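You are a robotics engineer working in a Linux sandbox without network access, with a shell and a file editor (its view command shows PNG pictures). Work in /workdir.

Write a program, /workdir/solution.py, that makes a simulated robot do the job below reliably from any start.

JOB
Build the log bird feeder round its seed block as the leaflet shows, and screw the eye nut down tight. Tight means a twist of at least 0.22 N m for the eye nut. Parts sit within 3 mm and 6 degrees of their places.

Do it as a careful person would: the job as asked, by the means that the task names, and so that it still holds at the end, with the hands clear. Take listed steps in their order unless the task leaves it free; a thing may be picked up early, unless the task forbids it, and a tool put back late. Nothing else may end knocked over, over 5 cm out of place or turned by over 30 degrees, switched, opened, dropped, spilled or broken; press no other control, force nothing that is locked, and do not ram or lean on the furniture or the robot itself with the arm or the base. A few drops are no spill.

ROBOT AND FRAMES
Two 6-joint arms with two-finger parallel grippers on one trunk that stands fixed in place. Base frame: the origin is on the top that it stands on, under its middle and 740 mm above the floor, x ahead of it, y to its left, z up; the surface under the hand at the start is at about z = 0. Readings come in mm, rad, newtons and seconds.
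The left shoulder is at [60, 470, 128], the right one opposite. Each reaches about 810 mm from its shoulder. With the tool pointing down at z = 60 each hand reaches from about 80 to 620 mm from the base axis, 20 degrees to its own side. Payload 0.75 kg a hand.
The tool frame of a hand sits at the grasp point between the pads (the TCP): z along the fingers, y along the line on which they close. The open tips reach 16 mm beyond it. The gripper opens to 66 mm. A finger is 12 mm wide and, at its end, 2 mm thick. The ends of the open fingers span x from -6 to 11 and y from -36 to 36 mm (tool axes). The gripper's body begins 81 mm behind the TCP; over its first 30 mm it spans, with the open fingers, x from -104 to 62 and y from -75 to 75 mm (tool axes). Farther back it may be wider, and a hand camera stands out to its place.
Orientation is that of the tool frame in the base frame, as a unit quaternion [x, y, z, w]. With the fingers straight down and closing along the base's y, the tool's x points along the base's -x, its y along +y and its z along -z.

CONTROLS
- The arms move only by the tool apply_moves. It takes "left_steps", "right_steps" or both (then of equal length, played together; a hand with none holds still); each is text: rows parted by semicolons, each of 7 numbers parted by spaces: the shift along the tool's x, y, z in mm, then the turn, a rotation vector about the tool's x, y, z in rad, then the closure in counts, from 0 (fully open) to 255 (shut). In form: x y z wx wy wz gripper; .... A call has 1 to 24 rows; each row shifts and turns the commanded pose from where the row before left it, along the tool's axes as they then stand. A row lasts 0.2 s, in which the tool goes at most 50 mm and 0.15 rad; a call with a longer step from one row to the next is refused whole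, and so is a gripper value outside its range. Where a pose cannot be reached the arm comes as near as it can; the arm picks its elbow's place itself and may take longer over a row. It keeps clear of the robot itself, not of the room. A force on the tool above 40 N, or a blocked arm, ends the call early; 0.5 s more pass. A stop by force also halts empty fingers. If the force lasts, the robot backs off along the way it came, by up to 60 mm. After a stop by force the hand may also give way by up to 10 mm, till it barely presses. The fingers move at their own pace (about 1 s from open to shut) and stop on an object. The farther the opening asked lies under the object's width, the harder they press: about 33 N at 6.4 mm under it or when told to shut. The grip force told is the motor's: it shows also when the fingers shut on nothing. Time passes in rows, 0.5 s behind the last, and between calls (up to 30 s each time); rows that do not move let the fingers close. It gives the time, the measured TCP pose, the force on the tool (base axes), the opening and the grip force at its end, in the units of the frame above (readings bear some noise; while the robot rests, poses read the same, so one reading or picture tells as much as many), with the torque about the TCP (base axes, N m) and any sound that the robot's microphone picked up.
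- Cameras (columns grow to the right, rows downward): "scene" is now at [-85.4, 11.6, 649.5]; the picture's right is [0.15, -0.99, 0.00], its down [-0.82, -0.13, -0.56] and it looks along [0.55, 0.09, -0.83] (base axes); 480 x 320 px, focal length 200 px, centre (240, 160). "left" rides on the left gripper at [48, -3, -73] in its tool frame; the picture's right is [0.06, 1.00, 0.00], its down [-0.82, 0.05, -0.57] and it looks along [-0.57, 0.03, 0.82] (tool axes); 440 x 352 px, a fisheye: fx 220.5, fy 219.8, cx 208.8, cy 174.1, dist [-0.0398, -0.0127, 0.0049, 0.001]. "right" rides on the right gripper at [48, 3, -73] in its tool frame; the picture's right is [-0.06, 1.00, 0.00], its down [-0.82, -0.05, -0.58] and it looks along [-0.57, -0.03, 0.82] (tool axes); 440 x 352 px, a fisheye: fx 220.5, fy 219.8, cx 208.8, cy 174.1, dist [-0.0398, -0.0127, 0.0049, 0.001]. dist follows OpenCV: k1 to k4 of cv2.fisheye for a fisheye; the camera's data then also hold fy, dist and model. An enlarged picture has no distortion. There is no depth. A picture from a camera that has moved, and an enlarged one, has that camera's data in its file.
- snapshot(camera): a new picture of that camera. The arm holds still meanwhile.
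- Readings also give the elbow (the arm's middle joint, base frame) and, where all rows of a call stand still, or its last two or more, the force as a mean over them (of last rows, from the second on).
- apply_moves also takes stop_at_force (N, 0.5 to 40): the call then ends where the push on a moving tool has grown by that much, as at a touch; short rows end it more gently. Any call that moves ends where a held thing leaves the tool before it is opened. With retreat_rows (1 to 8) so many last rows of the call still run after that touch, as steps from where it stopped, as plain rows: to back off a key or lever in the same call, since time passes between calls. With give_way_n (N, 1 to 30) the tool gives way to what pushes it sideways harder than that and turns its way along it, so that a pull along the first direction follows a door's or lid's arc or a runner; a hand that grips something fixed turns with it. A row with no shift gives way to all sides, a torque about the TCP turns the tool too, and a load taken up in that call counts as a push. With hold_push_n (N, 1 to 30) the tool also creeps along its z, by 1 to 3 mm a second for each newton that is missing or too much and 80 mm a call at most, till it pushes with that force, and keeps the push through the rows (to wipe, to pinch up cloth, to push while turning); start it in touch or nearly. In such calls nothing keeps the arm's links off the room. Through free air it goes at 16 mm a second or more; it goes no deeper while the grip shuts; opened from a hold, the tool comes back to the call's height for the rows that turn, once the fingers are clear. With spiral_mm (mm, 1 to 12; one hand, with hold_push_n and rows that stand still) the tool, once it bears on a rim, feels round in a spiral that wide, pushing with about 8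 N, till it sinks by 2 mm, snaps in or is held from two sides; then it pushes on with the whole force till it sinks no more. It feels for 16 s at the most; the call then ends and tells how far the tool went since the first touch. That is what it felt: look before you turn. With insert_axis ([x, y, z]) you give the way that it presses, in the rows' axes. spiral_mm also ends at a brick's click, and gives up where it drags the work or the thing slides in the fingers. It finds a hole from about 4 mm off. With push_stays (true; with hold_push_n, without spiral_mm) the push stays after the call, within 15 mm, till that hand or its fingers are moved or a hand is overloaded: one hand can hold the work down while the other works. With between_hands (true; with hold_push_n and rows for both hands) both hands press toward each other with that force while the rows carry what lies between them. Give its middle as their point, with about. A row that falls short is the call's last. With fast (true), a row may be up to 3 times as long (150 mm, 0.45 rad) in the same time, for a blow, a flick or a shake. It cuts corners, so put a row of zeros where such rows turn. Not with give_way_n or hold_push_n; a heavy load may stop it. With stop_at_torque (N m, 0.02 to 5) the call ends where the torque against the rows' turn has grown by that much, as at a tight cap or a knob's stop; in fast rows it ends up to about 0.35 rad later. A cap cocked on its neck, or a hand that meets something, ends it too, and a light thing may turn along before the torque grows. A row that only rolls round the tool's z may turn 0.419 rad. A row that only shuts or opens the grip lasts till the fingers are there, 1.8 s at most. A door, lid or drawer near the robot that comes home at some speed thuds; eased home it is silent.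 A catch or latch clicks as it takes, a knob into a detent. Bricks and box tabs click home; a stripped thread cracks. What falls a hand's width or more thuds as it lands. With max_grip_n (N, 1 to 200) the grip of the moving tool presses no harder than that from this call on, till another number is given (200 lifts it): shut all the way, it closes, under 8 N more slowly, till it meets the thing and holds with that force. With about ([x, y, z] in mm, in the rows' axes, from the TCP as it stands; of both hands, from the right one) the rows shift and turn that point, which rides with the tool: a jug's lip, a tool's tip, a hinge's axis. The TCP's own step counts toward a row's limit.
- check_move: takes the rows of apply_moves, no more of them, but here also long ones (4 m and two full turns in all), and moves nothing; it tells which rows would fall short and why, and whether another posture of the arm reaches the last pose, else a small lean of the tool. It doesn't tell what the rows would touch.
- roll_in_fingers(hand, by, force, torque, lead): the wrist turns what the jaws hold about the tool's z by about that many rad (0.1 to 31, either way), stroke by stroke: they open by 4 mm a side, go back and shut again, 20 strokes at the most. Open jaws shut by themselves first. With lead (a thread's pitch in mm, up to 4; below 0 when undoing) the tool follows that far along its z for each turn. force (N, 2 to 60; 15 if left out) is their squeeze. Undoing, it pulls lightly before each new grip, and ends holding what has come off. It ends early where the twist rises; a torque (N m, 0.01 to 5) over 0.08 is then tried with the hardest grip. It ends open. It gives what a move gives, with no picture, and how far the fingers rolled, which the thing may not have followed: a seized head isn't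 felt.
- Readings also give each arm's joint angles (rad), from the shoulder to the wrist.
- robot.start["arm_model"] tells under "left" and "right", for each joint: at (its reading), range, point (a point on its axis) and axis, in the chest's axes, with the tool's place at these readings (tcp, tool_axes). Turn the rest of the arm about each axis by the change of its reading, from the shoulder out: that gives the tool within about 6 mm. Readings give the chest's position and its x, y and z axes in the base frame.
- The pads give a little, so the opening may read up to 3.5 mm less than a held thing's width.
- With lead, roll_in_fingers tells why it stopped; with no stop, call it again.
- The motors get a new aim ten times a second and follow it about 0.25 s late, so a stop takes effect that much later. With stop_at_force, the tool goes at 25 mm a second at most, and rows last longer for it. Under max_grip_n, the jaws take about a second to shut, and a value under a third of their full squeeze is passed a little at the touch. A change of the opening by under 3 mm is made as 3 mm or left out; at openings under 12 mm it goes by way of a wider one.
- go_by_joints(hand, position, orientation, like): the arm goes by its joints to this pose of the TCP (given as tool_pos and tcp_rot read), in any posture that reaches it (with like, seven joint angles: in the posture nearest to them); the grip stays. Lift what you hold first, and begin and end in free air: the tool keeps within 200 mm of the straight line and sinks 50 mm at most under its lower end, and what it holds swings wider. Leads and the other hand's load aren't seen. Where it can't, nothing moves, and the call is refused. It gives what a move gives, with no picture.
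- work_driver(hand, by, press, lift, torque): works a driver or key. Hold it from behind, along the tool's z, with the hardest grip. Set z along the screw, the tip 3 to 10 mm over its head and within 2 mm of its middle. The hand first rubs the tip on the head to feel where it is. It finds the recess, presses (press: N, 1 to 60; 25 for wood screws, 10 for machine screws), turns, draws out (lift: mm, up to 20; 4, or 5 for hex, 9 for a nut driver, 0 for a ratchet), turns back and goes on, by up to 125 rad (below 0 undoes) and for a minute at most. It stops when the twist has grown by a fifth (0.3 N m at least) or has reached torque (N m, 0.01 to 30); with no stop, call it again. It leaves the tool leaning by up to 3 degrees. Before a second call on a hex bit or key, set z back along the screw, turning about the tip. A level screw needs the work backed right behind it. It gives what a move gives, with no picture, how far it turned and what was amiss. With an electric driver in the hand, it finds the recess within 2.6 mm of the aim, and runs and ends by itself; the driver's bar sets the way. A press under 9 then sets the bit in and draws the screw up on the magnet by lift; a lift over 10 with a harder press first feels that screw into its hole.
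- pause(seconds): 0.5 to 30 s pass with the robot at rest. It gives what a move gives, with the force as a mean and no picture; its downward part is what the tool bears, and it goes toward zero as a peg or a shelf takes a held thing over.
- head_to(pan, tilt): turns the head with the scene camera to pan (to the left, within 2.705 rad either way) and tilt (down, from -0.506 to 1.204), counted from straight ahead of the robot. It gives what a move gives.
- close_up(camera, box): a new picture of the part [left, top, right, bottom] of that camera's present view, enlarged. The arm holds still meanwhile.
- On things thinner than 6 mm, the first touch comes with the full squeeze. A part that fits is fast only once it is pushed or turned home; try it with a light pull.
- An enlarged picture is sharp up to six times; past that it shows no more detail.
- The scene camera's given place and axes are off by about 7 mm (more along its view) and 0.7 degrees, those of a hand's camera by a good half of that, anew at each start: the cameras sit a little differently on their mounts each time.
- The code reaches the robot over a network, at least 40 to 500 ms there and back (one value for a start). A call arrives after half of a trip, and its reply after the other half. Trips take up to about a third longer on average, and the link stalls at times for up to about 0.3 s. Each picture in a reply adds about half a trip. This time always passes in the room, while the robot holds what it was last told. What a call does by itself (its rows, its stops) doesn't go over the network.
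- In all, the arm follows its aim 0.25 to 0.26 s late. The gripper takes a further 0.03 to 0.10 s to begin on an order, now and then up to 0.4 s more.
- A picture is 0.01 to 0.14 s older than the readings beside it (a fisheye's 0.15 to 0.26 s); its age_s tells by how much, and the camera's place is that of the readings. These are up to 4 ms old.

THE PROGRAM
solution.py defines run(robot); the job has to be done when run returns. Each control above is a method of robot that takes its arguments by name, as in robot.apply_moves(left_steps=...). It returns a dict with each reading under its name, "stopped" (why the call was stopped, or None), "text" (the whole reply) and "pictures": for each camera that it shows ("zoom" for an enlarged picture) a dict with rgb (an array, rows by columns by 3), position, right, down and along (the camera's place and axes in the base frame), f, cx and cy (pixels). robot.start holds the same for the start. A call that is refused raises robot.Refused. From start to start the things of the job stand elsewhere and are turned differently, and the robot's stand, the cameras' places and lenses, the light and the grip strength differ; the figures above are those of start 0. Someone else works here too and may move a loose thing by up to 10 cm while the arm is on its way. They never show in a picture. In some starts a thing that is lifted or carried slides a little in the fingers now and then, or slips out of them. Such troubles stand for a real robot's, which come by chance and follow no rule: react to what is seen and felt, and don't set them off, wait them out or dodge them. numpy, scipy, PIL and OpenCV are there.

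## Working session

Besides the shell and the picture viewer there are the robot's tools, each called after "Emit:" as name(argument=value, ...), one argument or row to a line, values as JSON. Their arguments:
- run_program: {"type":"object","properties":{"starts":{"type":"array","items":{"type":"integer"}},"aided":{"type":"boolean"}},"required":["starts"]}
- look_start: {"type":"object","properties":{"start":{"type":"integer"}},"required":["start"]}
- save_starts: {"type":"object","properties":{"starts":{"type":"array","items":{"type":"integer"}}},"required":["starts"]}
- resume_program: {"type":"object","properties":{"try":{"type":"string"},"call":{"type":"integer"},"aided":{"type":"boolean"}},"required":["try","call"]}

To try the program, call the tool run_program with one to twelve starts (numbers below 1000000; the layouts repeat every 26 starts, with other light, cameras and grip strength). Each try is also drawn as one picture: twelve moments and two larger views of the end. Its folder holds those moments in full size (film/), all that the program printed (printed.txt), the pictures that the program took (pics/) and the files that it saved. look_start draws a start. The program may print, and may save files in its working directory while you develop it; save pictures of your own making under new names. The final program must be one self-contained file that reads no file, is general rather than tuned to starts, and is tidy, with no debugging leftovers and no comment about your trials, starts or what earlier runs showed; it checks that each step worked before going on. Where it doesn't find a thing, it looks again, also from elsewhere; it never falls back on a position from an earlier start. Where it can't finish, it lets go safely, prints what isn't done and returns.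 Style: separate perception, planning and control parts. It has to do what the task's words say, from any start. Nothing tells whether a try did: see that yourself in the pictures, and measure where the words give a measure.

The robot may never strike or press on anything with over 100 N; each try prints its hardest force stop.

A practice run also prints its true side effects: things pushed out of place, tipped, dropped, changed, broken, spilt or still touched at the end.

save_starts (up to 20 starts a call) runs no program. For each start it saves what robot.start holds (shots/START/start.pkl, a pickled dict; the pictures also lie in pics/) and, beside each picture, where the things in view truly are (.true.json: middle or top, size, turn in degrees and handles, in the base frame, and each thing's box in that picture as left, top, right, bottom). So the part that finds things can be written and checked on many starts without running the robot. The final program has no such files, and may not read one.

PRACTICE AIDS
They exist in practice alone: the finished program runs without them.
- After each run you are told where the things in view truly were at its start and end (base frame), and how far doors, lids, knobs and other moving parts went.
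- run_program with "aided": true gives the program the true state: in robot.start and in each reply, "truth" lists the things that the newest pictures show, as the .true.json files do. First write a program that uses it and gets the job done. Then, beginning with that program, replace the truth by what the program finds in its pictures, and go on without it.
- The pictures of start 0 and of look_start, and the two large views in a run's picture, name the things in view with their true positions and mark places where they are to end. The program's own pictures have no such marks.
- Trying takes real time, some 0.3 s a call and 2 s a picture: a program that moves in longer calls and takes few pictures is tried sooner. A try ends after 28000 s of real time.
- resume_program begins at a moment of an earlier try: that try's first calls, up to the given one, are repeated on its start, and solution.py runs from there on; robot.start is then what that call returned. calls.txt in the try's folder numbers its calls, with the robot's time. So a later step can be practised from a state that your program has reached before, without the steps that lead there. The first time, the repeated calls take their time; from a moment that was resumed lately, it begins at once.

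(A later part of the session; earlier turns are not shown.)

```bash
cd /workdir && cat src/i_looks.py src/d_search.py
```

```text
# ======================================================================================
# Perception: looking through the robot's cameras
# ======================================================================================

class Eyes:
    """Takes pictures, and brings the world and the hands into line with them."""

    BARS = (0.72, 0.66, 0.6, 0.52)

    def __init__(self, rig, world):
        self.rig, self.world = rig, world
        self.head = self.wide = None

    def _picture(self, camera, box=None):
        if box is None:
            return self.rig.call('snapshot', camera=camera)['pictures'][camera]
        return self.rig.call('close_up', camera=camera, box=[int(edge) for edge in box])['pictures']['zoom']

    def _close_view(self, name, whole, centre, radius):
        """An enlarged view of a ball of space, from the camera that took the whole view."""
        middle = whole.project(centre)
        half = max(radius * whole.focal[0] / np.linalg.norm(centre - whole.position), 27)
        half = np.minimum(np.array([1.5 if name == 'scene' else 1, 1]) * int(min(half, 130)), whole.size // 2)
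        middle = np.clip(middle, half, whole.size - half).round()
        return View(self._picture(name, [*(middle - half), *(middle + half)]), whole.parent)

    def _panorama(self):
        """Six enlarged pictures of the table, joined into one view."""
        tile = np.array([3, 2]) * min(int(self.wide.focal[0] / 5), 53)
        top = self.wide.project(np.array([760.0, 0, 70]))[1]
        corner = np.clip([self.wide.size[0] / 2 - 1.5 * tile[0], top], 0, self.wide.size - tile * (3, 2)).astype(int)
        rows = [[self._picture('scene', [*(corner + tile * (i, j)), *(corner + tile * (i + 1, j + 1))])
                 for i in range(3)] for j in range(2)]
        joined = np.vstack([np.hstack([picture['rgb'] for picture in row]) for row in rows])
        return View(dict(rows[0][0], rgb=joined), self.head)

    def _robot_in(self, view):
        """The bodies of the robot that may show in a view."""
        own = [arm.palm for arm in self.rig.arms if view.rides_on(arm.hand)]
        return [body for body in self.rig.bodies() if body not in own]

    def blockers(self, view):
        """All that may hide something from a view."""
        return [self.world.table, *self.world.parts, *self._robot_in(view)]

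    def calibrate_hand(self, arm):
        """Find where the hand's camera sits, from the fingertips at several openings."""
        arm.camera.balance(self._picture(arm.side))
        sights = []
        for opening in (25.0, 45.0, FULL_OPENING):
            arm.spread(opening)
            view = View(self._picture(arm.side, (100, 80, 320, 300)), arm.camera)
            sights.append((view, arm.tips, arm.roots))
        Fit(sights, {arm.camera: information(4.0, 0.4)}).run((16, 12, 8, 5, 3, 2, 1, 1))

    def first_survey(self):
        """Find all things from the head; turn it and start anew while one of the fixtures is missing."""
        for pan, tilt in ((0.0, 0.9), (0.1, 0.82), (-0.1, 0.96)):
            self.rig.call('head_to', pan=pan, tilt=tilt)
            self._survey_anew()
            if not any(self.world.lacks(kind) for kind in FIXTURES):
                return
        if self.world.lacks(FLOOR):
            raise Trouble('the feeder floor is not in sight')

    def _survey_anew(self):
        """Set up the head camera by the things that stand on the table, and find the parts."""
        world, picture = self.world, self._picture('scene')
        self.head = Camera(given_pose(picture))
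        self.head.balance(picture)
        self.wide = View(picture, self.head)
        view = self._panorama()
        world.table, world.parts = find_table(self.wide), []
        if not world.discover(view, (RACK, FLOOR), self.rig.bodies(), (0.7, 0.6, 0.5)):
            return
        ahead = self.head.pose[:3, 2]
        along = shift(*(ahead * np.mean([part.position[2] for part in world.parts]) / -ahead[2]))
        for body in (self.head, *world.parts):
            body.pose = along @ body.pose
        self._settle(view, world.parts, [], information(12.0, 0.7))
        world.table = find_table(self.wide)
        world.room = surroundings(world.table)
        for leaflet in world.discover(self.wide, (LEAFLET,), self.rig.bodies(), (0.75, 0.6, 0.4)):
            lower(leaflet, self.head.position, [])
        world.discover(view, KINDS[1:], self.rig.bodies(), self.BARS)
        for tray in world.of(PARTS_TRAY):
            if sum(carry(inverse(tray.pose), gable.position)[1] for gable in world.of(GABLE) if gable.pose[2, 2] > 0.9) > 0:
                tray.pose = tray.pose @ turn(Z, 180)
        self._settle(view, world.of(*KINDS[1:]), world.of(FLOOR, RACK, PARTS_TRAY), information(5.0, 0.5))
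        for part in world.of(LOG, GABLE, ROOF):
            part.sure = part.pose[2, 2] > 0.9 and part.position[2] > RAIL_TOP + 5

    def _settle(self, view, parts, grounds, head_belief=None):
        """Put these parts down on the grounds, and fit them (and perhaps the head camera) to a view."""
        for part in sorted(parts, key=lambda part: part.kind not in FIXTURES):
            lower(part, view.position, grounds)
        free = {part: rest_belief(part.kind) for part in parts}
        if head_belief is not None:
            free[self.head] = head_belief
        Fit([(view, parts, self.blockers(view))], free).run((4.0, 2.0, 1.5))

    def _discover(self, view, kinds, bars):
        """Add and return the lacking parts of these kinds that a view shows."""
        grounds = [part for part in self.world.parts if part.sure and part.kind is not LEAFLET]
        found = self.world.discover(view, kinds, self._robot_in(view), bars)
        if found:
            self._settle(view, found, grounds)
        return found

    def survey(self):
        """From the head: follow the feeder if it has moved, forget what has gone and find what is lacking."""
        world, view = self.world, self._panorama()
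        parts, feeder = world.loose(), world.feeder()
        free = {part: rest_belief(part.kind, 0.05, 3.0, 3.0) for part in (*parts, world.floor)}
        free[self.head] = information(2.5, 0.2)
        fit = Fit([(view, [*parts, *feeder, *world.of(RACK, PARTS_TRAY)], self.blockers(view))], free).run((4.0, 2.0, 1.5))
        gone = [part for part in parts if fit.support(part)[0] < 0.45 and fit.support(part)[1] > 0.8 * part.kind.size]
        share = fit.support(*feeder)[0]
        fit.undo([part for part in parts if apart(part.local, fit.belief[part])[0] < 5])
        for part in gone:
            world.forget(part)
        if share < 0.55:
            self._follow_feeder(view, share)
        self._discover(view, [kind for kind in KINDS if kind not in FIXTURES], self.BARS)
        world.stale = False

    def _follow_feeder(self, view, share):
        """Seek the feeder round its last place; take the new place if more of its outline shows there."""
        feeder, blockers = self.world.feeder(), self.blockers(view)
        floor, before = feeder[0], feeder[0].pose
        floor.pose = best_slide(view, feeder, blockers, before, 112.0, 90.0)[0]
        fit = Fit([(view, feeder, blockers)], {floor: rest_belief(FLOOR)}).run((6.0, 3.0, 1.5))
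        if fit.support(*feeder)[0] < share + 0.05:
            floor.pose = before

    def explore(self, arm, kind, place):
        """From the hand: find parts of a kind anew round a place. Those that are near enough become sure."""
        world = self.world
        for part in world.loose(kind):
            if not part.sure and np.linalg.norm(part.middle - place) < 30:
                world.forget(part)
        self.look(arm)
        view = View(self._picture(arm.side), arm.camera)
        for part in self._discover(view, [kind], self.BARS[::3]):
            if np.linalg.norm(part.middle - place) < 50 + kind.size / 4:
                part.sure = self.look(arm, part, close=(part.middle, 0.6 * kind.size + 15), variants=kind.mix_ups) > 0.5
                if not part.sure:
                    world.forget(part)

    def judge(self, arm, part):
        """Look at a part of the feeder, which becomes sure if it sits right; return its share and its pose on the floor."""
        seat, kind = part.local, part.kind
        variants = [turn(Z, angle) for angle in range(20, 180, 20)] if kind is NUT else ()
        share = self.look(arm, part, close=(part.middle, 45.0) if kind in (COLLAR, NUT) else None, variants=variants)
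        found, error = part.local, offset(part.local, seat)
        if kind is NUT:
            part.sure = share > 0.45
        else:
            part.sure = (share > 0.45 and np.linalg.norm(error[:2]) < 2.7 and abs(error[2]) < 2.5 + kind.drop
                         and np.linalg.norm(error[3:]) < 5 * DEG)
            part.local = seat
        return share, found

    def _sight(self, view):
        """The parts that lie in a view, with all that may hide them."""
        parts = [part for part in self.world.parts if part.kind is not LEAFLET
                 and view.shows(view.project(carry(part.pose, part.kind.dots))).any()]
        return view, parts, self.blockers(view)

    def _belief(self, part):
        """How firmly a part that is being worked on is taken to be where it was."""
        if part.parent is None:
            return rest_belief(part.kind, slip=4.0, swing=4.0)
        if part.parent is not self.world.floor:
            return information((1.5, 0.5, 1.5), (1.5, 3.0, 1.5), part.parent.pose)
        return information((0.3, 0.3, 1.0), (0.2, 0.2, 10.0)) if part.kind is NUT else information(2.0, 3.0)

    def look(self, arm, target=None, close=None, helper=None, head=None, variants=()):
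        """Fit the hand, what it holds, the feeder and the target to new pictures; tell what share of the target shows.

        close and head are balls (centre, radius) to enlarge in the hand's and the head's camera; helper
        is the other arm, whose camera then looks too; variants are other turns that the target may have.
        With the floor as the target, the roof and the collar are fitted anew in their play round the rod.
        """
        world, arms = self.world, [arm, helper] if helper else [arm]
        wholes = [View(self._picture(each.side), each.camera) for each in arms]
        closes = [self._close_view(each.side, whole, *close) for each, whole in zip(arms, wholes) if close]
        sights = [self._sight(view) for view in wholes + closes]
        from_head = [self._sight(self._close_view('scene', self.wide, *head))] if head else []
        seen = list(dict.fromkeys(part for _, parts, _ in sights + from_head for part in parts))
        worked = [part for part in seen if part is target or any(part is each.held for each in self.rig.arms)]
        others = [part for part in world.loose() if part in seen and part is not target]
        free = {each.hand: np.linalg.inv(each.drift.doubt(each.joints)) for each in arms}
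        free.update({part: information(2.0, 2.0) for part in others})
        free[world.floor] = information((2.0, 2.0, 0.1), (0.1, 0.1, 0.7))
        free.update({part: self._belief(part) for part in worked})
        if target is world.floor:
            free.update({part: information(1.5, 2.0) for part in world.feeder() if part.kind in (ROOF, COLLAR)})
        if head:
            free[self.head] = information(2.5, 0.2)
        for each, whole in zip(arms, wholes):
            self._swing_hand(each, whole, seen)
        fit = Fit(sights + from_head, free).run((8.0, 4.0, 2.0, 1.2))
        supports, (share, length) = {part: fit.support(part) for part in seen}, fit.support(*seen)
        fit.undo(others + [self.head] * bool(head))
        if share < 0.38 and length > 200:
            fit.undo(free)
            raise Trouble(f'the {arm.side} camera does not show things where they should be')
        for each in arms:
            each.drift.learn(each.joints, each.hand.pose, fit.covariance_of(each.hand))
        for part in others:
            if part.sure and supports[part][0] < 0.25 and supports[part][1] > 200:
                part.sure, world.stale = False, True
        for part in worked:
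            if part.kind not in FIXTURES:
                supports[part] = self._reconsider(sights, part, supports[part], variants if part is target else ())
        if arm.held in seen and supports[arm.held][0] < 0.3 and supports[arm.held][1] > 200:
            raise Trouble(f'the {arm.held.kind.name} has shifted in the fingers')
        return supports.get(target, (0.0,))[0]

    def _swing_hand(self, arm, view, seen):
        """Where the hand's lean is in much doubt, find it roughly by the colours."""
        doubt = np.sqrt(np.diag(arm.drift.doubt(arm.joints))[3:].sum()) / DEG
        resting = [part for part in seen if not part.rides_on(arm.hand)]
        if doubt > 1.5 and resting:
            wrist = carry(arm.hand.pose, -150 * Z)
            swing_into_place([view], arm.hand, wrist, resting, self.blockers(view), min(2.5 * doubt, 7.0))

    def _reconsider(self, sights, part, support, variants):
        """Try a fitted part also where it may have slid or been pushed to, and in other turns; return its support."""
        starts = [part.pose] + [part.pose @ variant for variant in variants]
        if part.parent in (None, self.world.floor):
            frame = pose(part.middle)
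        else:
            frame = part.parent.pose @ turn(X, 90)
        if part.parent is not self.world.floor or part.kind.mouth is None:
            view, _, blockers = sights[0]
            reach, degrees = (15.0, 12.0) if support[0] > 0.5 else (24.0, 48.0)
            elsewhere, gain = best_slide(view, [part], blockers, frame, reach, degrees)
            starts += [elsewhere] if gain > 0.05 else []
        return best_fit(sights, part, starts, self._belief(part)) if len(starts) > 1 else support


# ======================================================================================
# Perception: finding the parts
# ======================================================================================

def find_table(view):
    """The table, as the outline of the patches of mat at its level."""
    points = np.moveaxis(np.mgrid[0:800:4, -800:800:4, 0:1][..., 0], 0, -1)
    pixels = view.project(points)
    mat = (view.shows(pixels) & (view.likeness(pixels, MAT) > 0.3)).astype(np.uint8)
    patch = points[cv2.morphologyEx(mat, cv2.MORPH_OPEN, np.ones((6, 6))) > 0][:, :2]
    corners = cv2.approxPolyDP(cv2.convexHull(patch.astype(np.float32)), 6, True)[:, 0]
    return Body(np.eye(4), Backdrop([Solid(extrude(corners, 2, -2, 0), MAT)], step=40.0))


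def surroundings(table):
    """The room that the arms keep out of: the furniture beside the table, and the mast of the head."""
    low, high = table.shape.low[1] - 25, table.shape.high[1] + 50
    boxes = [((0, low - 300, 0), (900, low, 230)), ((0, high, 0), (900, high + 300, 230)), ((0, -60, 0), (70, 60, 600))]
    return Body(np.eye(4), Shape([Solid(block(*box), ANY) for box in boxes], step=200.0))


def rest_belief(kind, height=None, slip=6.0, swing=8.0):
    """The information about a part that lies somewhere near here, on a level top."""
    wobble = kind.wobble
    return information((slip, slip, height or min(0.05 + wobble / 2, 2.0)), (wobble, wobble, swing))


def lower(part, eye, grounds):
    """Level a part, and slide it along the line of sight till it rests on the grounds or on the table."""
    ups = (part.kind.rests[:, None] @ part.kind.alike)[..., 2, :3].reshape(-1, 3) @ part.pose[:3, :3].T
    part.pose = nudge(part.pose, np.array([0, 0, 0, *np.cross(ups[np.argmax(ups[:, 2])], Z)]))
    play = np.array([(x, y, 0.0) for x, y in itertools.product((-4, -2, 0, 2, 4), repeat=2)])
    for _ in range(2):
        gap = part.position[2]
        if part.kind not in FIXTURES:
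            edges = carry(part.pose, part.shape.points)
            dots = (edges[np.argsort(edges[:, 2])[:len(edges) // 2:2]] + play[:, None]).reshape(-1, 3)
            above = part.position + 1e5 * Z
            gaps = np.minimum((first_hit(grounds, above, dots - above)[0] - 1) * 1e5, dots[:, 2])
            gap = np.where(gaps > gaps.mean() - 60, gaps, np.inf).reshape(len(play), -1).min(axis=1).max()
        ray = part.position - eye
        part.pose = shift(*(ray * -gap / ray[2])) @ part.pose


class Search:
    """Finds parts in a view, where they explain its colours better than the known bodies do."""

    PITCH = 2
    SAMPLES = 160

    def __init__(self, view, table, known, seed):
        self.view, self.table, self.known = view, table, []
        self.random = np.random.default_rng(seed)
        self.size = view.size // self.PITCH
        self.pixels = np.mgrid[:self.size[1], :self.size[0]][::-1].reshape(2, -1).T * self.PITCH
        self.rays = view.rays(self.pixels)
        self.likeness = LIKENESS[view.colour[self.pixels[:, 1], self.pixels[:, 0]]]
        self.reach, self.material = np.full(len(self.rays), np.inf), np.full(len(self.rays), ANY)
        self.glint, self.speckle = self._contrast(31, 3, 0.2), self._contrast(5, 11, 0.04)
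        for body in (table, *known):
            self.add(body)

    def _contrast(self, wide, blur, full):
        """How much each pixel's brightness stands out from that of a window so wide, from 0 to 1."""
        grey = self.view.rgb.mean(axis=2).astype(np.uint8)
        contrast = cv2.blur(np.abs(np.log((grey + 8.0) / (cv2.medianBlur(grey, wide) + 8.0))), (blur, blur))
        return np.minimum(contrast[self.pixels[:, 1], self.pixels[:, 0]] / full, 1)

    def add(self, body):
        self.known.append(body)
        reach, material = first_hit([body], self.view.position, self.rays)
        closer = reach < self.reach
        self.reach[closer], self.material[closer] = reach[closer], material[closer]
        self.gains = None

    def _gains(self):
        """For each pixel and material, how much better it would explain the pixel.

        Steel glints and seed is speckled; what the leaflet shows does not count.
        """
        expected = np.where(self.material == ANY, 0.6, self.likeness[np.arange(len(self.rays)), self.material])
        gains = self.likeness - expected[:, None]
        gains[:, SEED] = self.likeness[:, SEED] * self.speckle ** 2 - expected
        grey = self.likeness[:, [STEEL, TRAY, MAT, BLACK]].max(axis=1)
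        bare = np.isin(self.material, (TRAY, MAT, BOARD, ANY)).astype(np.uint8).reshape(self.size[::-1])
        glint = self.glint * cv2.erode(bare, np.ones((7, 7))).ravel()
        gains[:, STEEL] = grey * glint - expected * (1 - 0.7 * glint)
        gains[self.material == PAPER] = 0
        return gains

    def gain(self, kind, poses):
        """For each pose, how much better such a part there would explain the colours (-1 to 1)."""
        shape, few = kind.looks, slice(self.SAMPLES * (4 if kind in FIXTURES else 1))
        points = carry(poses, shape.skin[few])
        toward = self.view.position - points
        distance = np.linalg.norm(toward, axis=-1)
        weight = np.maximum(np.sum(toward * (shape.skin_normals[few] @ np.swapaxes(poses[:, :3, :3], 1, 2)), axis=-1), 0)
        pixels = self.view.project(points)
        cell = np.clip(pixels / self.PITCH + 0.5, 0, self.size - 1).astype(int) @ (1, self.size[0])
        seen = self.view.shows(pixels) & (distance < self.reach[cell] + (0 if kind in FIXTURES else 25))
        return np.sum(self.gains[cell, shape.skin_materials[few]] * weight * seen, axis=1) / (weight.sum(axis=1) + 1e-9)

    def guesses(self, kind, rest, tries=5000, keep=60):
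        """The best few poses of a part that lies in this way: random guesses, bred toward more gain."""
        shape, random = kind.looks, self.random
        merit = np.maximum(self.gains[:, np.unique(shape.skin_materials)].max(axis=1) - 0.2, 0) ** 2
        merit = merit * (self.material != ANY) + 1e-9
        picks = random.choice(len(merit), tries, p=merit / merit.sum())
        pixels, poses = self.pixels[picks], np.tile(rest, (tries, 1, 1))
        if kind not in FIXTURES:
            behind = self.view.position[2] + self.rays[picks, 2] * np.minimum(self.reach[picks], 1e4)
            poses[:, 2, 3] += np.where(np.arange(tries) % 3, 10, np.clip(behind, 0, 200))
        poses[:, :3] = about(2, random.uniform(0, 2 * np.pi, tries)) @ poses[:, :3]
        spots = np.einsum('nij,nj->ni', poses[:, :3, :3], random.choice(shape.skin, tries)) + poses[:, :3, 3]
        poses[:, :3, 3] += self.view.on_level(pixels, spots[:, 2:]) - spots
        size = kind.size
        for spread in (1.0, 0.6, 0.35, 0.2, 0.1):
            poses = self._best(kind, poses, keep, size * spread / 8)[0]
            young = np.repeat(poses, 16, axis=0)
            young[:, :3, :3] = about(2, random.normal(size=len(young)) * 25 * DEG * spread) @ young[:, :3, :3]
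            young[:, :2, 3] += random.normal(size=(len(young), 2)) * size / 8 * spread
            poses = np.vstack([poses, young])
            keep = keep * 3 // 4
        return self._best(kind, poses, 6, size / 6)

    def _best(self, kind, poses, count, spacing):
        """The poses with the most gain, of which no two put the part in nearly the same place."""
        gain = self.gain(kind, poses)
        marks = carry(poses[:, None] @ kind.alike, kind.shape.high[None])[:, :, 0]
        chosen, left = [], np.argsort(-gain)
        while len(left) and len(chosen) < count:
            chosen.append(left[0])
            left = left[np.maximum(np.linalg.norm(marks[left] - marks[left[0], 0], axis=2).min(axis=1),
                                   np.linalg.norm(poses[left, :3, 3] - poses[left[0], :3, 3], axis=1)) > spacing]
        return poses[chosen], gain[chosen]

    def find(self, kind):
        """The likeliest further part of this kind, and the share of its outline that the view bears out."""
        if self.gains is None:
            self.gains = self._gains()
        guesses = [guess for rest in kind.rests for guess in zip(*self.guesses(kind, rest))]
        guesses.sort(key=lambda guess: -guess[1])
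        best, merit, support = None, 0.0, 0.0
        for where, gain in guesses:
            if gain < max(0.1, 0.6 * guesses[0][1]) or support > 0.85:
                break
            body = Body(where, kind.looks)
            fit = Fit([(self.view, [body], self.known)], {body: rest_belief(kind, 12.0, 10.0)})
            fit.run((12.0, 6.0, 3.0, 1.5)[kind not in FIXTURES:])
            share, gain = fit.support(body)[0], self.gain(kind, body.pose[None])[0]
            on_table = self.table.shape.distance(body.position[None] * (1, 1, 0))[0] < 40 + kind.size / 2
            if on_table and gain > 0.1 and share * gain ** 0.5 > merit:
                best, merit, support = Part(kind, body.pose), share * gain ** 0.5, share
        return best, support


class World:
    """What is known of the things on the table. It is stale when something is not where it was."""

    def __init__(self):
        self.table, self.room, self.parts, self.stale = None, None, [], False
        self.last_seen, self.searches = {}, 0

    def of(self, *kinds):
        return [part for part in self.parts if part.kind in kinds]

    def loose(self, *kinds):
        """The parts that still lie about."""
        return [part for part in self.of(*kinds or KINDS) if part.parent is None and part.kind not in FIXTURES]

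    def lacks(self, kind):
        return len(self.of(kind)) < kind.count

    @property
    def floor(self):
        return next(iter(self.of(FLOOR)), None)

    def feeder(self):
        """The floor, and the parts that sit on it."""
        return [self.floor] + [part for part in self.parts if part.parent is self.floor]

    def on_seat(self, kind, seat):
        return [part for part in self.of(kind) if part.parent is self.floor and apart(part.local, seat)[0] < 14]

    def open_steps(self):
        """The steps that have empty seats: each a kind of part and those seats."""
        steps = [(kind, [seat for seat in seats if not self.on_seat(kind, seat)]) for kind, seats in STEPS]
        return [step for step in steps if step[1]]

    def doubt_top(self):
        """Cast doubt on the parts of the last step that has been begun."""
        layers = [[part for seat in seats for part in self.on_seat(kind, seat)] for kind, seats in STEPS]
        for part in next((layer for layer in layers[::-1] if layer), ()):
            part.sure = False

    def forget(self, part):
        self.last_seen[part.kind] = part.middle
        self.parts.remove(part)

    def discover(self, view, kinds, blockers, bars):
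        """Add and return the lacking parts of these kinds that the view shows; the bars are ever lower shares of outline."""
        count = len(self.parts)
        for bar in bars:
            lacking = [kind for kind in kinds if self.lacks(kind)]
            self.searches += 1
            search = lacking and Search(view, self.table, [*self.parts, *blockers], self.searches)
            for kind in lacking:
                while self.lacks(kind):
                    part, support = search.find(kind)
                    if support < bar:
                        break
                    search.add(part)
                    self.parts.append(part)
        return self.parts[count:]
```

```bash
cd /workdir && cat src/c_vision.py
```

```text
# ======================================================================================
# Perception: pictures, and fitting shapes to them
# ======================================================================================

# Each material's colour as log(red / green), log(blue / green), log(green): mean and spread.
COLOURS = {
    WOOD: ((0.26, -0.42, 5.10), (0.10, 0.13, 0.35)), BOARD: ((0.30, -0.32, 4.75), (0.08, 0.08, 0.35)),
    RED: ((0.75, -0.17, 4.20), (0.16, 0.09, 0.50)), COPPER: ((0.54, -0.40, 4.35), (0.12, 0.12, 0.45)),
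    SEED: ((0.17, -0.45, 4.85), (0.08, 0.16, 0.45)), ROOFING: ((-0.32, -0.25, 4.70), (0.07, 0.06, 0.45)),
    STEEL: ((0.00, -0.03, 4.85), (0.08, 0.08, 0.50)), TRAY: ((-0.10, 0.04, 4.95), (0.06, 0.06, 0.50)),
    MAT: ((-0.19, -0.14, 4.85), (0.05, 0.05, 0.40)), PAPER: ((0.02, -0.03, 5.30), (0.06, 0.06, 0.25)),
    BLACK: ((0.05, -0.06, 3.80), (0.08, 0.08, 0.45))}
LOOK_ALIKES = {(WOOD, BOARD): 0.6, (WOOD, SEED): 0.7, (BOARD, COPPER): 0.3, (RED, COPPER): 0.3, (ROOFING, MAT): 0.3,
               (STEEL, PAPER): 0.8, (STEEL, TRAY): 0.3, (STEEL, BLACK): 0.5, (BOARD, SEED): 0.3}


def colour_tables():
    """For each of 64 ** 3 colours: the chance of each material, and how well each would explain it."""
    red, green, blue = np.log(np.mgrid[:64, :64, :64].reshape(3, -1) * 4 + 8.0).astype(np.float32)
    feature = np.column_stack([red - green, blue - green, green])
    chance = np.full((len(feature), ANY + 1), 0.3, np.float32)
    for material, (mean, spread) in COLOURS.items():
        chance[:, material] = (1 + np.sum(((feature - mean) / spread) ** 2, axis=1) / 6) ** -4.5 / np.prod(spread)
    chance /= chance.sum(axis=1, keepdims=True)
    alike = np.eye(ANY + 1, dtype=np.float32)
    for (a, b), value in LOOK_ALIKES.items():
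        alike[a, b] = alike[b, a] = value
    alike[MAT, ROOFING] = 0.85
    alike[[STEEL, BLACK, WOOD], COPPER] = 0.3, 0.3, 0.5
    alike[ANY, :] = 0.3
    alike[:, ANY] = 0.7
    return chance, chance @ alike


CHANCE, LIKENESS = colour_tables()


def information(shift_sigma, turn_sigma, frame=np.eye(4)):
    """The weight of a belief about a pose that is good to so many mm and degrees along a frame's axes."""
    sigma = np.concatenate([np.broadcast_to(shift_sigma, 3), np.broadcast_to(turn_sigma, 3) * DEG])
    axes = np.kron(np.eye(2), frame[:3, :3])
    return axes / sigma ** 2 @ axes.T


class Body:
    """A rigid thing whose pose is kept relative to a parent body, or to the robot's base."""

    def __init__(self, local, shape=None, parent=None):
        self.local, self.shape, self.parent = local, shape, parent
        self.stamp = None

    @property
    def pose(self):
        return self.local if self.parent is None else self.parent.pose @ self.local

    @pose.setter
    def pose(self, value):
        self.local = value if self.parent is None else inverse(self.parent.pose) @ value

    @property
    def position(self):
        return self.pose[:3, 3]

    def attach(self, parent):
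        where = self.pose
        self.parent = parent
        self.pose = where

    def rides_on(self, other):
        return self is other or (self.parent is not None and self.parent.rides_on(other))


class Part(Body):
    """A thing on the table. It is sure while it has been seen well enough to act on."""

    def __init__(self, kind, where):
        super().__init__(where, kind.shape)
        self.kind, self.sure = kind, kind in FIXTURES

    @property
    def middle(self):
        return carry(self.pose, self.kind.centre)


def given_pose(picture):
    axes = axes_from(picture['along'], picture['right'])
    return pose(picture['position'], axes)


class Camera(Body):
    """A camera, with the gains that take out its colour cast."""

    def __init__(self, local, parent=None):
        super().__init__(local, parent=parent)
        self.gains = np.ones(3)

    def balance(self, picture):
        """Set the gains so that the green mat in this picture gets its usual colour."""
        view = View(picture, self)
        pixels = view.project(np.mgrid[250:700:15, -650:650:15, 0:1].reshape(3, -1).T)
        colours = view.sample(view.smooth, pixels[view.shows(pixels)][None])[0] + 6
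        greenish = colours[colours[:, 1] > colours[:, ::2].max(axis=1)]
        if len(greenish) > 50:
            red, blue, green = COLOURS[MAT][0]
            self.gains = np.exp([red + green, green, blue + green]) / np.median(greenish, axis=0)


class View(Body):
    """A picture with its lens. As a body it has x to the right, y down and z ahead."""

    def __init__(self, picture, camera):
        super().__init__(np.eye(4), parent=camera)
        self.rgb = picture['rgb'].astype(np.float32)
        self.size = np.array(self.rgb.shape[1::-1])
        self.focal = np.array([picture['f'], picture.get('fy', picture['f'])])
        self.centre = np.array([picture['cx'], picture['cy']]) - 0.5
        self.distortion = picture.get('dist')
        self.smooth = cv2.GaussianBlur(self.rgb, (0, 0), 0.7)
        self.colour = (np.clip((self.smooth + 6) * camera.gains - 6, 0, 255).astype(np.int32) // 4) @ (4096, 64, 1)

    def _radius(self, angle):
        return angle * np.polyval([*self.distortion[::-1], 1], angle ** 2)

    def project(self, points):
        """Pixels of points given in the base frame."""
        local = carry(inverse(self.pose), points)
        if self.distortion is None:
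            return self.centre + self.focal * local[..., :2] / np.maximum(local[..., 2:], 1e-3)
        off = np.maximum(np.linalg.norm(local[..., :2], axis=-1, keepdims=True), 1e-9)
        angle = np.minimum(np.arctan2(off, local[..., 2:]), 1.5)
        return self.centre + self.focal * local[..., :2] / off * self._radius(angle)

    def rays(self, pixels):
        """Unit directions, in the base frame, in which these pixels look."""
        flat = (np.asarray(pixels, float) - self.centre) / self.focal
        depth = np.ones_like(flat[..., :1])
        if self.distortion is not None:
            radius = np.maximum(np.linalg.norm(flat, axis=-1, keepdims=True), 1e-9)
            table = np.linspace(0, 1.5, 300)
            angle = np.interp(radius, self._radius(table), table)
            flat, depth = flat / radius * np.sin(angle), np.cos(angle)
        return unit(np.concatenate([flat, depth], axis=-1) @ self.pose[:3, :3].T)

    def on_level(self, pixels, height):
        """Where the rays of these pixels meet a level plane."""
        rays = self.rays(pixels)
        return self.position + rays * (height - self.position[2]) / np.minimum(rays[..., 2:], -1e-3)

    def shows(self, pixels, border=3):
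        inside = np.all((pixels >= border) & (pixels <= self.size - 1 - border), axis=-1)
        if self.distortion is not None:
            inside &= np.linalg.norm((pixels - self.centre) / self.focal, axis=-1) < 0.97
        return inside

    def sample(self, image, pixels):
        """Values of an image of this view's size at a 2-D array of pixels."""
        return cv2.remap(image, pixels.astype(np.float32), None, cv2.INTER_LINEAR, borderMode=cv2.BORDER_REPLICATE)

    def likeness(self, pixels, materials):
        """How much the pixels look like these materials, from 0 to 1."""
        at = np.clip(pixels + 0.5, 0, self.size - 1).astype(int)
        return LIKENESS[self.colour[at[..., 1], at[..., 0]], materials]


def first_hit(bodies, eye, rays):
    """The multiple of each ray at which it first meets one of the bodies, and the material."""
    nearest, material = np.full(len(rays), np.inf), np.full(len(rays), ANY)
    for body in bodies:
        into = inverse(body.pose)
        reach, stuff = body.shape.entry(carry(into, eye), rays @ into[:3, :3].T)
        closer = reach < nearest
        nearest[closer], material[closer] = reach[closer], stuff[closer]
    return nearest, material


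class Trace:
    """The edges of some bodies that a view should show, and what it shows across them."""

    STEP = 0.5
    SIDE = 2.0

    def __init__(self, view, bodies, blockers, thin=1):
        self.view, self.bodies = view, bodies
        eye = view.position
        owner, local, points, tangents, lengths, rims, materials, outward = ([] for _ in range(8))
        for k, body in enumerate(bodies):
            where, shape = body.pose, body.shape
            index, rim = shape.outline(carry(inverse(where), eye))
            owner.append(np.full(len(index), k))
            local.append(shape.points[index])
            points.append(carry(where, shape.points[index]))
            tangents.append(shape.tangents[index] @ where[:3, :3].T)
            outward.append((shape.normals[0][index] + shape.normals[1][index]) @ where[:3, :3].T)
            lengths.append(shape.lengths[index])
            materials.append(shape.materials[index])
            rims.append(rim)
        owner, local, points, tangents, lengths, rims, materials, outward = (
            np.concatenate(a) for a in (owner, local, points, tangents, lengths, rims, materials, outward))
        pixels = view.project(points)
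        along = (view.project(points + 0.1 * tangents) - pixels) * 10
        across = unit(along[:, ::-1] * (1, -1))
        across *= np.where(np.sum(across * (view.project(points + 0.1 * outward) - pixels), axis=1) < 0, -1, 1)[:, None]
        span = np.linalg.norm(along, axis=1) * lengths
        keep = np.flatnonzero(view.shows(pixels) & (span > 0.2))[::thin]
        rays = points[keep] + 0.15 * outward[keep] - eye
        keep = keep[first_hit(blockers, eye, rays)[0] > 1 - 0.8 / np.linalg.norm(rays, axis=1)]
        self.owner, self.local, self.rim, self.materials = owner[keep], local[keep], rims[keep], materials[keep]
        self.pixels, self.across, self.span = pixels[keep], across[keep], np.minimum(span[keep], 8.0) * thin
        sides = view.rays(self.pixels + self.SIDE * np.array([-1, 1])[:, None, None] * self.across).reshape(-1, 3)
        self.inside, self.outside = first_hit(blockers, eye, sides)[1].reshape(2, -1)
        self.inside = np.where(self.rim, self.materials, self.inside)

    def colour_fit(self, pixels, side):
        """How well the colours on both sides suit edges at these pixels (... x samples x 2)."""
        inner = self.view.likeness(pixels - side * self.across, self.inside)
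        beyond = pixels + side * self.across
        outer = self.view.likeness(beyond, self.outside)
        other = 1 - self.view.likeness(beyond, self.inside)
        return inner * np.where(self.inside == self.outside, outer, np.maximum(outer, 0.8 * other) * (0.6 + 0.4 * other))

    def score(self, moves, side=2.0):
        """How well the colours suit the outline after each of these motions of the bodies."""
        use = (self.inside != self.outside) * self.span
        moved = np.einsum('mij,nj->mni', moves[:, :3, :3], self.points()) + moves[:, None, :3, 3]
        pixels = self.view.project(moved)
        return np.where(self.view.shows(pixels), self.colour_fit(pixels, side), 0.3) @ use / max(use.sum(), 1)

    def scan(self, reach):
        """Read the picture across each sample, so many pixels to both sides."""
        self.offsets = np.arange(-reach - 1, reach + 1.01, self.STEP)
        line = self.pixels + self.offsets[:, None, None] * self.across
        self.suits = 0.1 + 0.9 * np.minimum(self.colour_fit(line, self.SIDE).T / 0.4, 1)
        self.strength = self._edge_strength(line.transpose(1, 0, 2))
        return self

    def _edge_strength(self, line):
        """How sharply the colour changes at each offset across each edge sample."""
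        along = (self.across[:, ::-1] * (1, -1) * np.maximum(self.span, 2.5)[:, None])[:, None]
        colour = np.mean([self.view.sample(self.view.smooth, line + t * along) for t in (-0.4, -0.13, 0.13, 0.4)], axis=0)
        change = np.gradient(colour, self.STEP, axis=1)
        grey = change.mean(axis=2, keepdims=True)
        level = np.sqrt(colour.mean(axis=(1, 2)) + 10)[:, None]
        return np.sqrt(grey[..., 0] ** 2 + 2 * np.sum((change - grey) ** 2, axis=2)) / level

    def points(self):
        points = np.empty_like(self.local)
        for k, body in enumerate(self.bodies):
            points[self.owner == k] = carry(body.pose, self.local[self.owner == k])
        return points

    def match(self, points, slack):
        """For each sample, how far off the best nearby edge of the picture is, and its weight."""
        now = np.sum((self.view.project(points) - self.pixels) * self.across, axis=1)
        left, mid, right = self.strength[:, :-2], self.strength[:, 1:-1], self.strength[:, 2:]
        peak = (mid > left) & (mid >= right)
        place = self.offsets[1:-1] + self.STEP * np.where(peak, (right - left) / (2 * (2 * mid - left - right) + 1e-9), 0)
        error = place - now[:, None]
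        merit = (peak * self.suits[:, 1:-1] * mid ** 2 / (mid ** 2 + 0.3 ** 2) * np.minimum(mid, 3) ** 0.3
                 * np.exp(-0.5 * (error / slack) ** 2))
        best = np.arange(len(points)), merit.argmax(axis=1)
        return error[best], np.minimum(merit[best], 1)

    def gradients(self, points):
        """How far each sample moves across its edge, in pixels per mm along the base axes."""
        pixels = self.view.project(points)
        return np.column_stack([np.sum((self.view.project(points + 0.01 * axis) - pixels) * self.across, axis=1)
                                for axis in np.eye(3)]) * 100


class Fit:
    """Moves the free bodies (things, hands, cameras) until the shapes lie on the pictures' edges.

    sights: rows of a view, the bodies to trace in it and those that may hide them;
    free maps each free body to the information of the belief that it is where it now is.
    """

    EDGE_NOISE = 2.0

    def __init__(self, sights, free):
        self.sights, self.free = sights, free
        self.belief = {body: body.local for body in free}
        self.traces, self.covariance = [], None

    def run(self, slacks):
        for slack in slacks:
            traces = [Trace(view, bodies, list(dict.fromkeys([*bodies, *blockers]))) for view, bodies, blockers in self.sights]
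            self.traces = [trace.scan(2.5 * slack) for trace in traces if len(trace.local)]
            for tighter in (1.0, 1.0, 0.8, 0.6):
                self._step(slack * tighter)
        return self

    def _step(self, slack):
        size = 6 * len(self.free)
        normal, gradient = np.zeros((size, size)), np.zeros(size)
        for k, (body, weight) in enumerate(self.free.items()):
            part = slice(6 * k, 6 * k + 6)
            believed = self.belief[body] if body.parent is None else body.parent.pose @ self.belief[body]
            normal[part, part] += weight
            gradient[part] += weight @ offset(believed, body.pose)
        for trace in self.traces:
            points = trace.points()
            error, merit = trace.match(points, slack)
            slope = trace.gradients(points)
            jacobian = np.zeros((len(points), size))
            for k, body in enumerate(self.free):
                sign = np.array([b.rides_on(body) for b in trace.bodies], float)[trace.owner] - trace.view.rides_on(body)
                jacobian[:, 6 * k:6 * k + 6] = sign[:, None] * np.hstack([slope, np.cross(points - body.position, slope)])
            weight = merit * trace.span / 4 / (self.EDGE_NOISE * max(1, slack / 2)) ** 2
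            normal += jacobian.T @ (jacobian * weight[:, None])
            gradient += jacobian.T @ (weight * error)
        self.covariance = np.linalg.inv(normal)
        steps = (self.covariance @ gradient).reshape(-1, 6)
        for body, step in zip(self.free, steps):
            body.pose = nudge(body.pose, step)

    def support(self, *bodies, creases=False):
        """The share of these bodies' outline that lies on edges, and its visible length in pixels."""
        good = total = 0.0
        for trace in self.traces:
            mine = np.array([body in bodies for body in trace.bodies])[trace.owner] & (trace.rim | creases)
            merit = trace.match(trace.points(), 1.2)[1]
            good += np.sum((merit * trace.span)[mine])
            total += np.sum(trace.span[mine])
        return good / max(total, 1), total

    def covariance_of(self, body):
        k = 6 * list(self.free).index(body)
        return self.covariance[k:k + 6, k:k + 6]

    def undo(self, bodies):
        for body in bodies:
            body.local = self.belief[body]


def swing_into_place(views, mover, pivot, bodies, blockers, degrees):
    """Turn the mover, which carries the cameras, about a pivot until the colours suit the bodies best."""
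    look = views[0].pose[:3, :3]
    for step, side in ((degrees / 5, 3.0), (degrees / 15, 2.0)):
        turns = np.array(list(itertools.product(range(-5, 6), range(-5, 6), (-3, 0, 3)))) * step * DEG @ look.T
        moves = np.array([shift(*pivot) @ pose(axes=rotation(t)) @ shift(*-pivot) for t in turns])
        traces = [Trace(view, bodies, blockers, thin=3) for view in views]
        score = sum(trace.score(moves, side) * trace.span.sum() for trace in traces)
        mover.pose = inverse(moves[np.argmax(score)]) @ mover.pose


def best_slide(view, bodies, blockers, frame, reach, degrees):
    """Where the colours suit some bodies best, as the first one slides and turns in a frame's x-y plane.

    Returns that pose of the first body, and by how much it suits better than the present one.
    """
    mover, start = bodies[0], bodies[0].pose
    steps = np.linspace(-reach, reach, 2 * min(int(reach / 3), 16) + 1)
    moves = np.array([shift(*frame[:3, :2] @ step) for step in itertools.product(steps, steps)])
    angles = np.linspace(-degrees, degrees, 2 * int(degrees / 6) + 1)
    turned = [frame @ turn(Z, angle) @ inverse(frame) @ start for angle in angles]
    scores = []
    for where in turned:
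        mover.pose = where
        scores.append(Trace(view, bodies, blockers, thin=3).score(moves, 4.0))
    mover.pose = start
    k, m = np.unravel_index(np.argmax(scores), np.shape(scores))
    return moves[m] @ turned[k], scores[k][m] - scores[len(angles) // 2][len(moves) // 2]


def best_fit(sights, part, starts, belief):
    """Fit a part from each of these poses, and leave it where most of its edges are found; a tie goes to the first."""
    options = []
    for start in starts:
        part.pose = start
        fit = Fit([(view, [part], blockers) for view, _, blockers in sights], {part: belief}).run((4.0, 2.0, 1.2))
        share, length = fit.support(part, creases=True)
        options.append(((share - 0.25 + 0.02 * (not options)) * length, part.pose, fit.support(part)))
    _, part.pose, support = max(options, key=lambda option: option[0])
    return support
```

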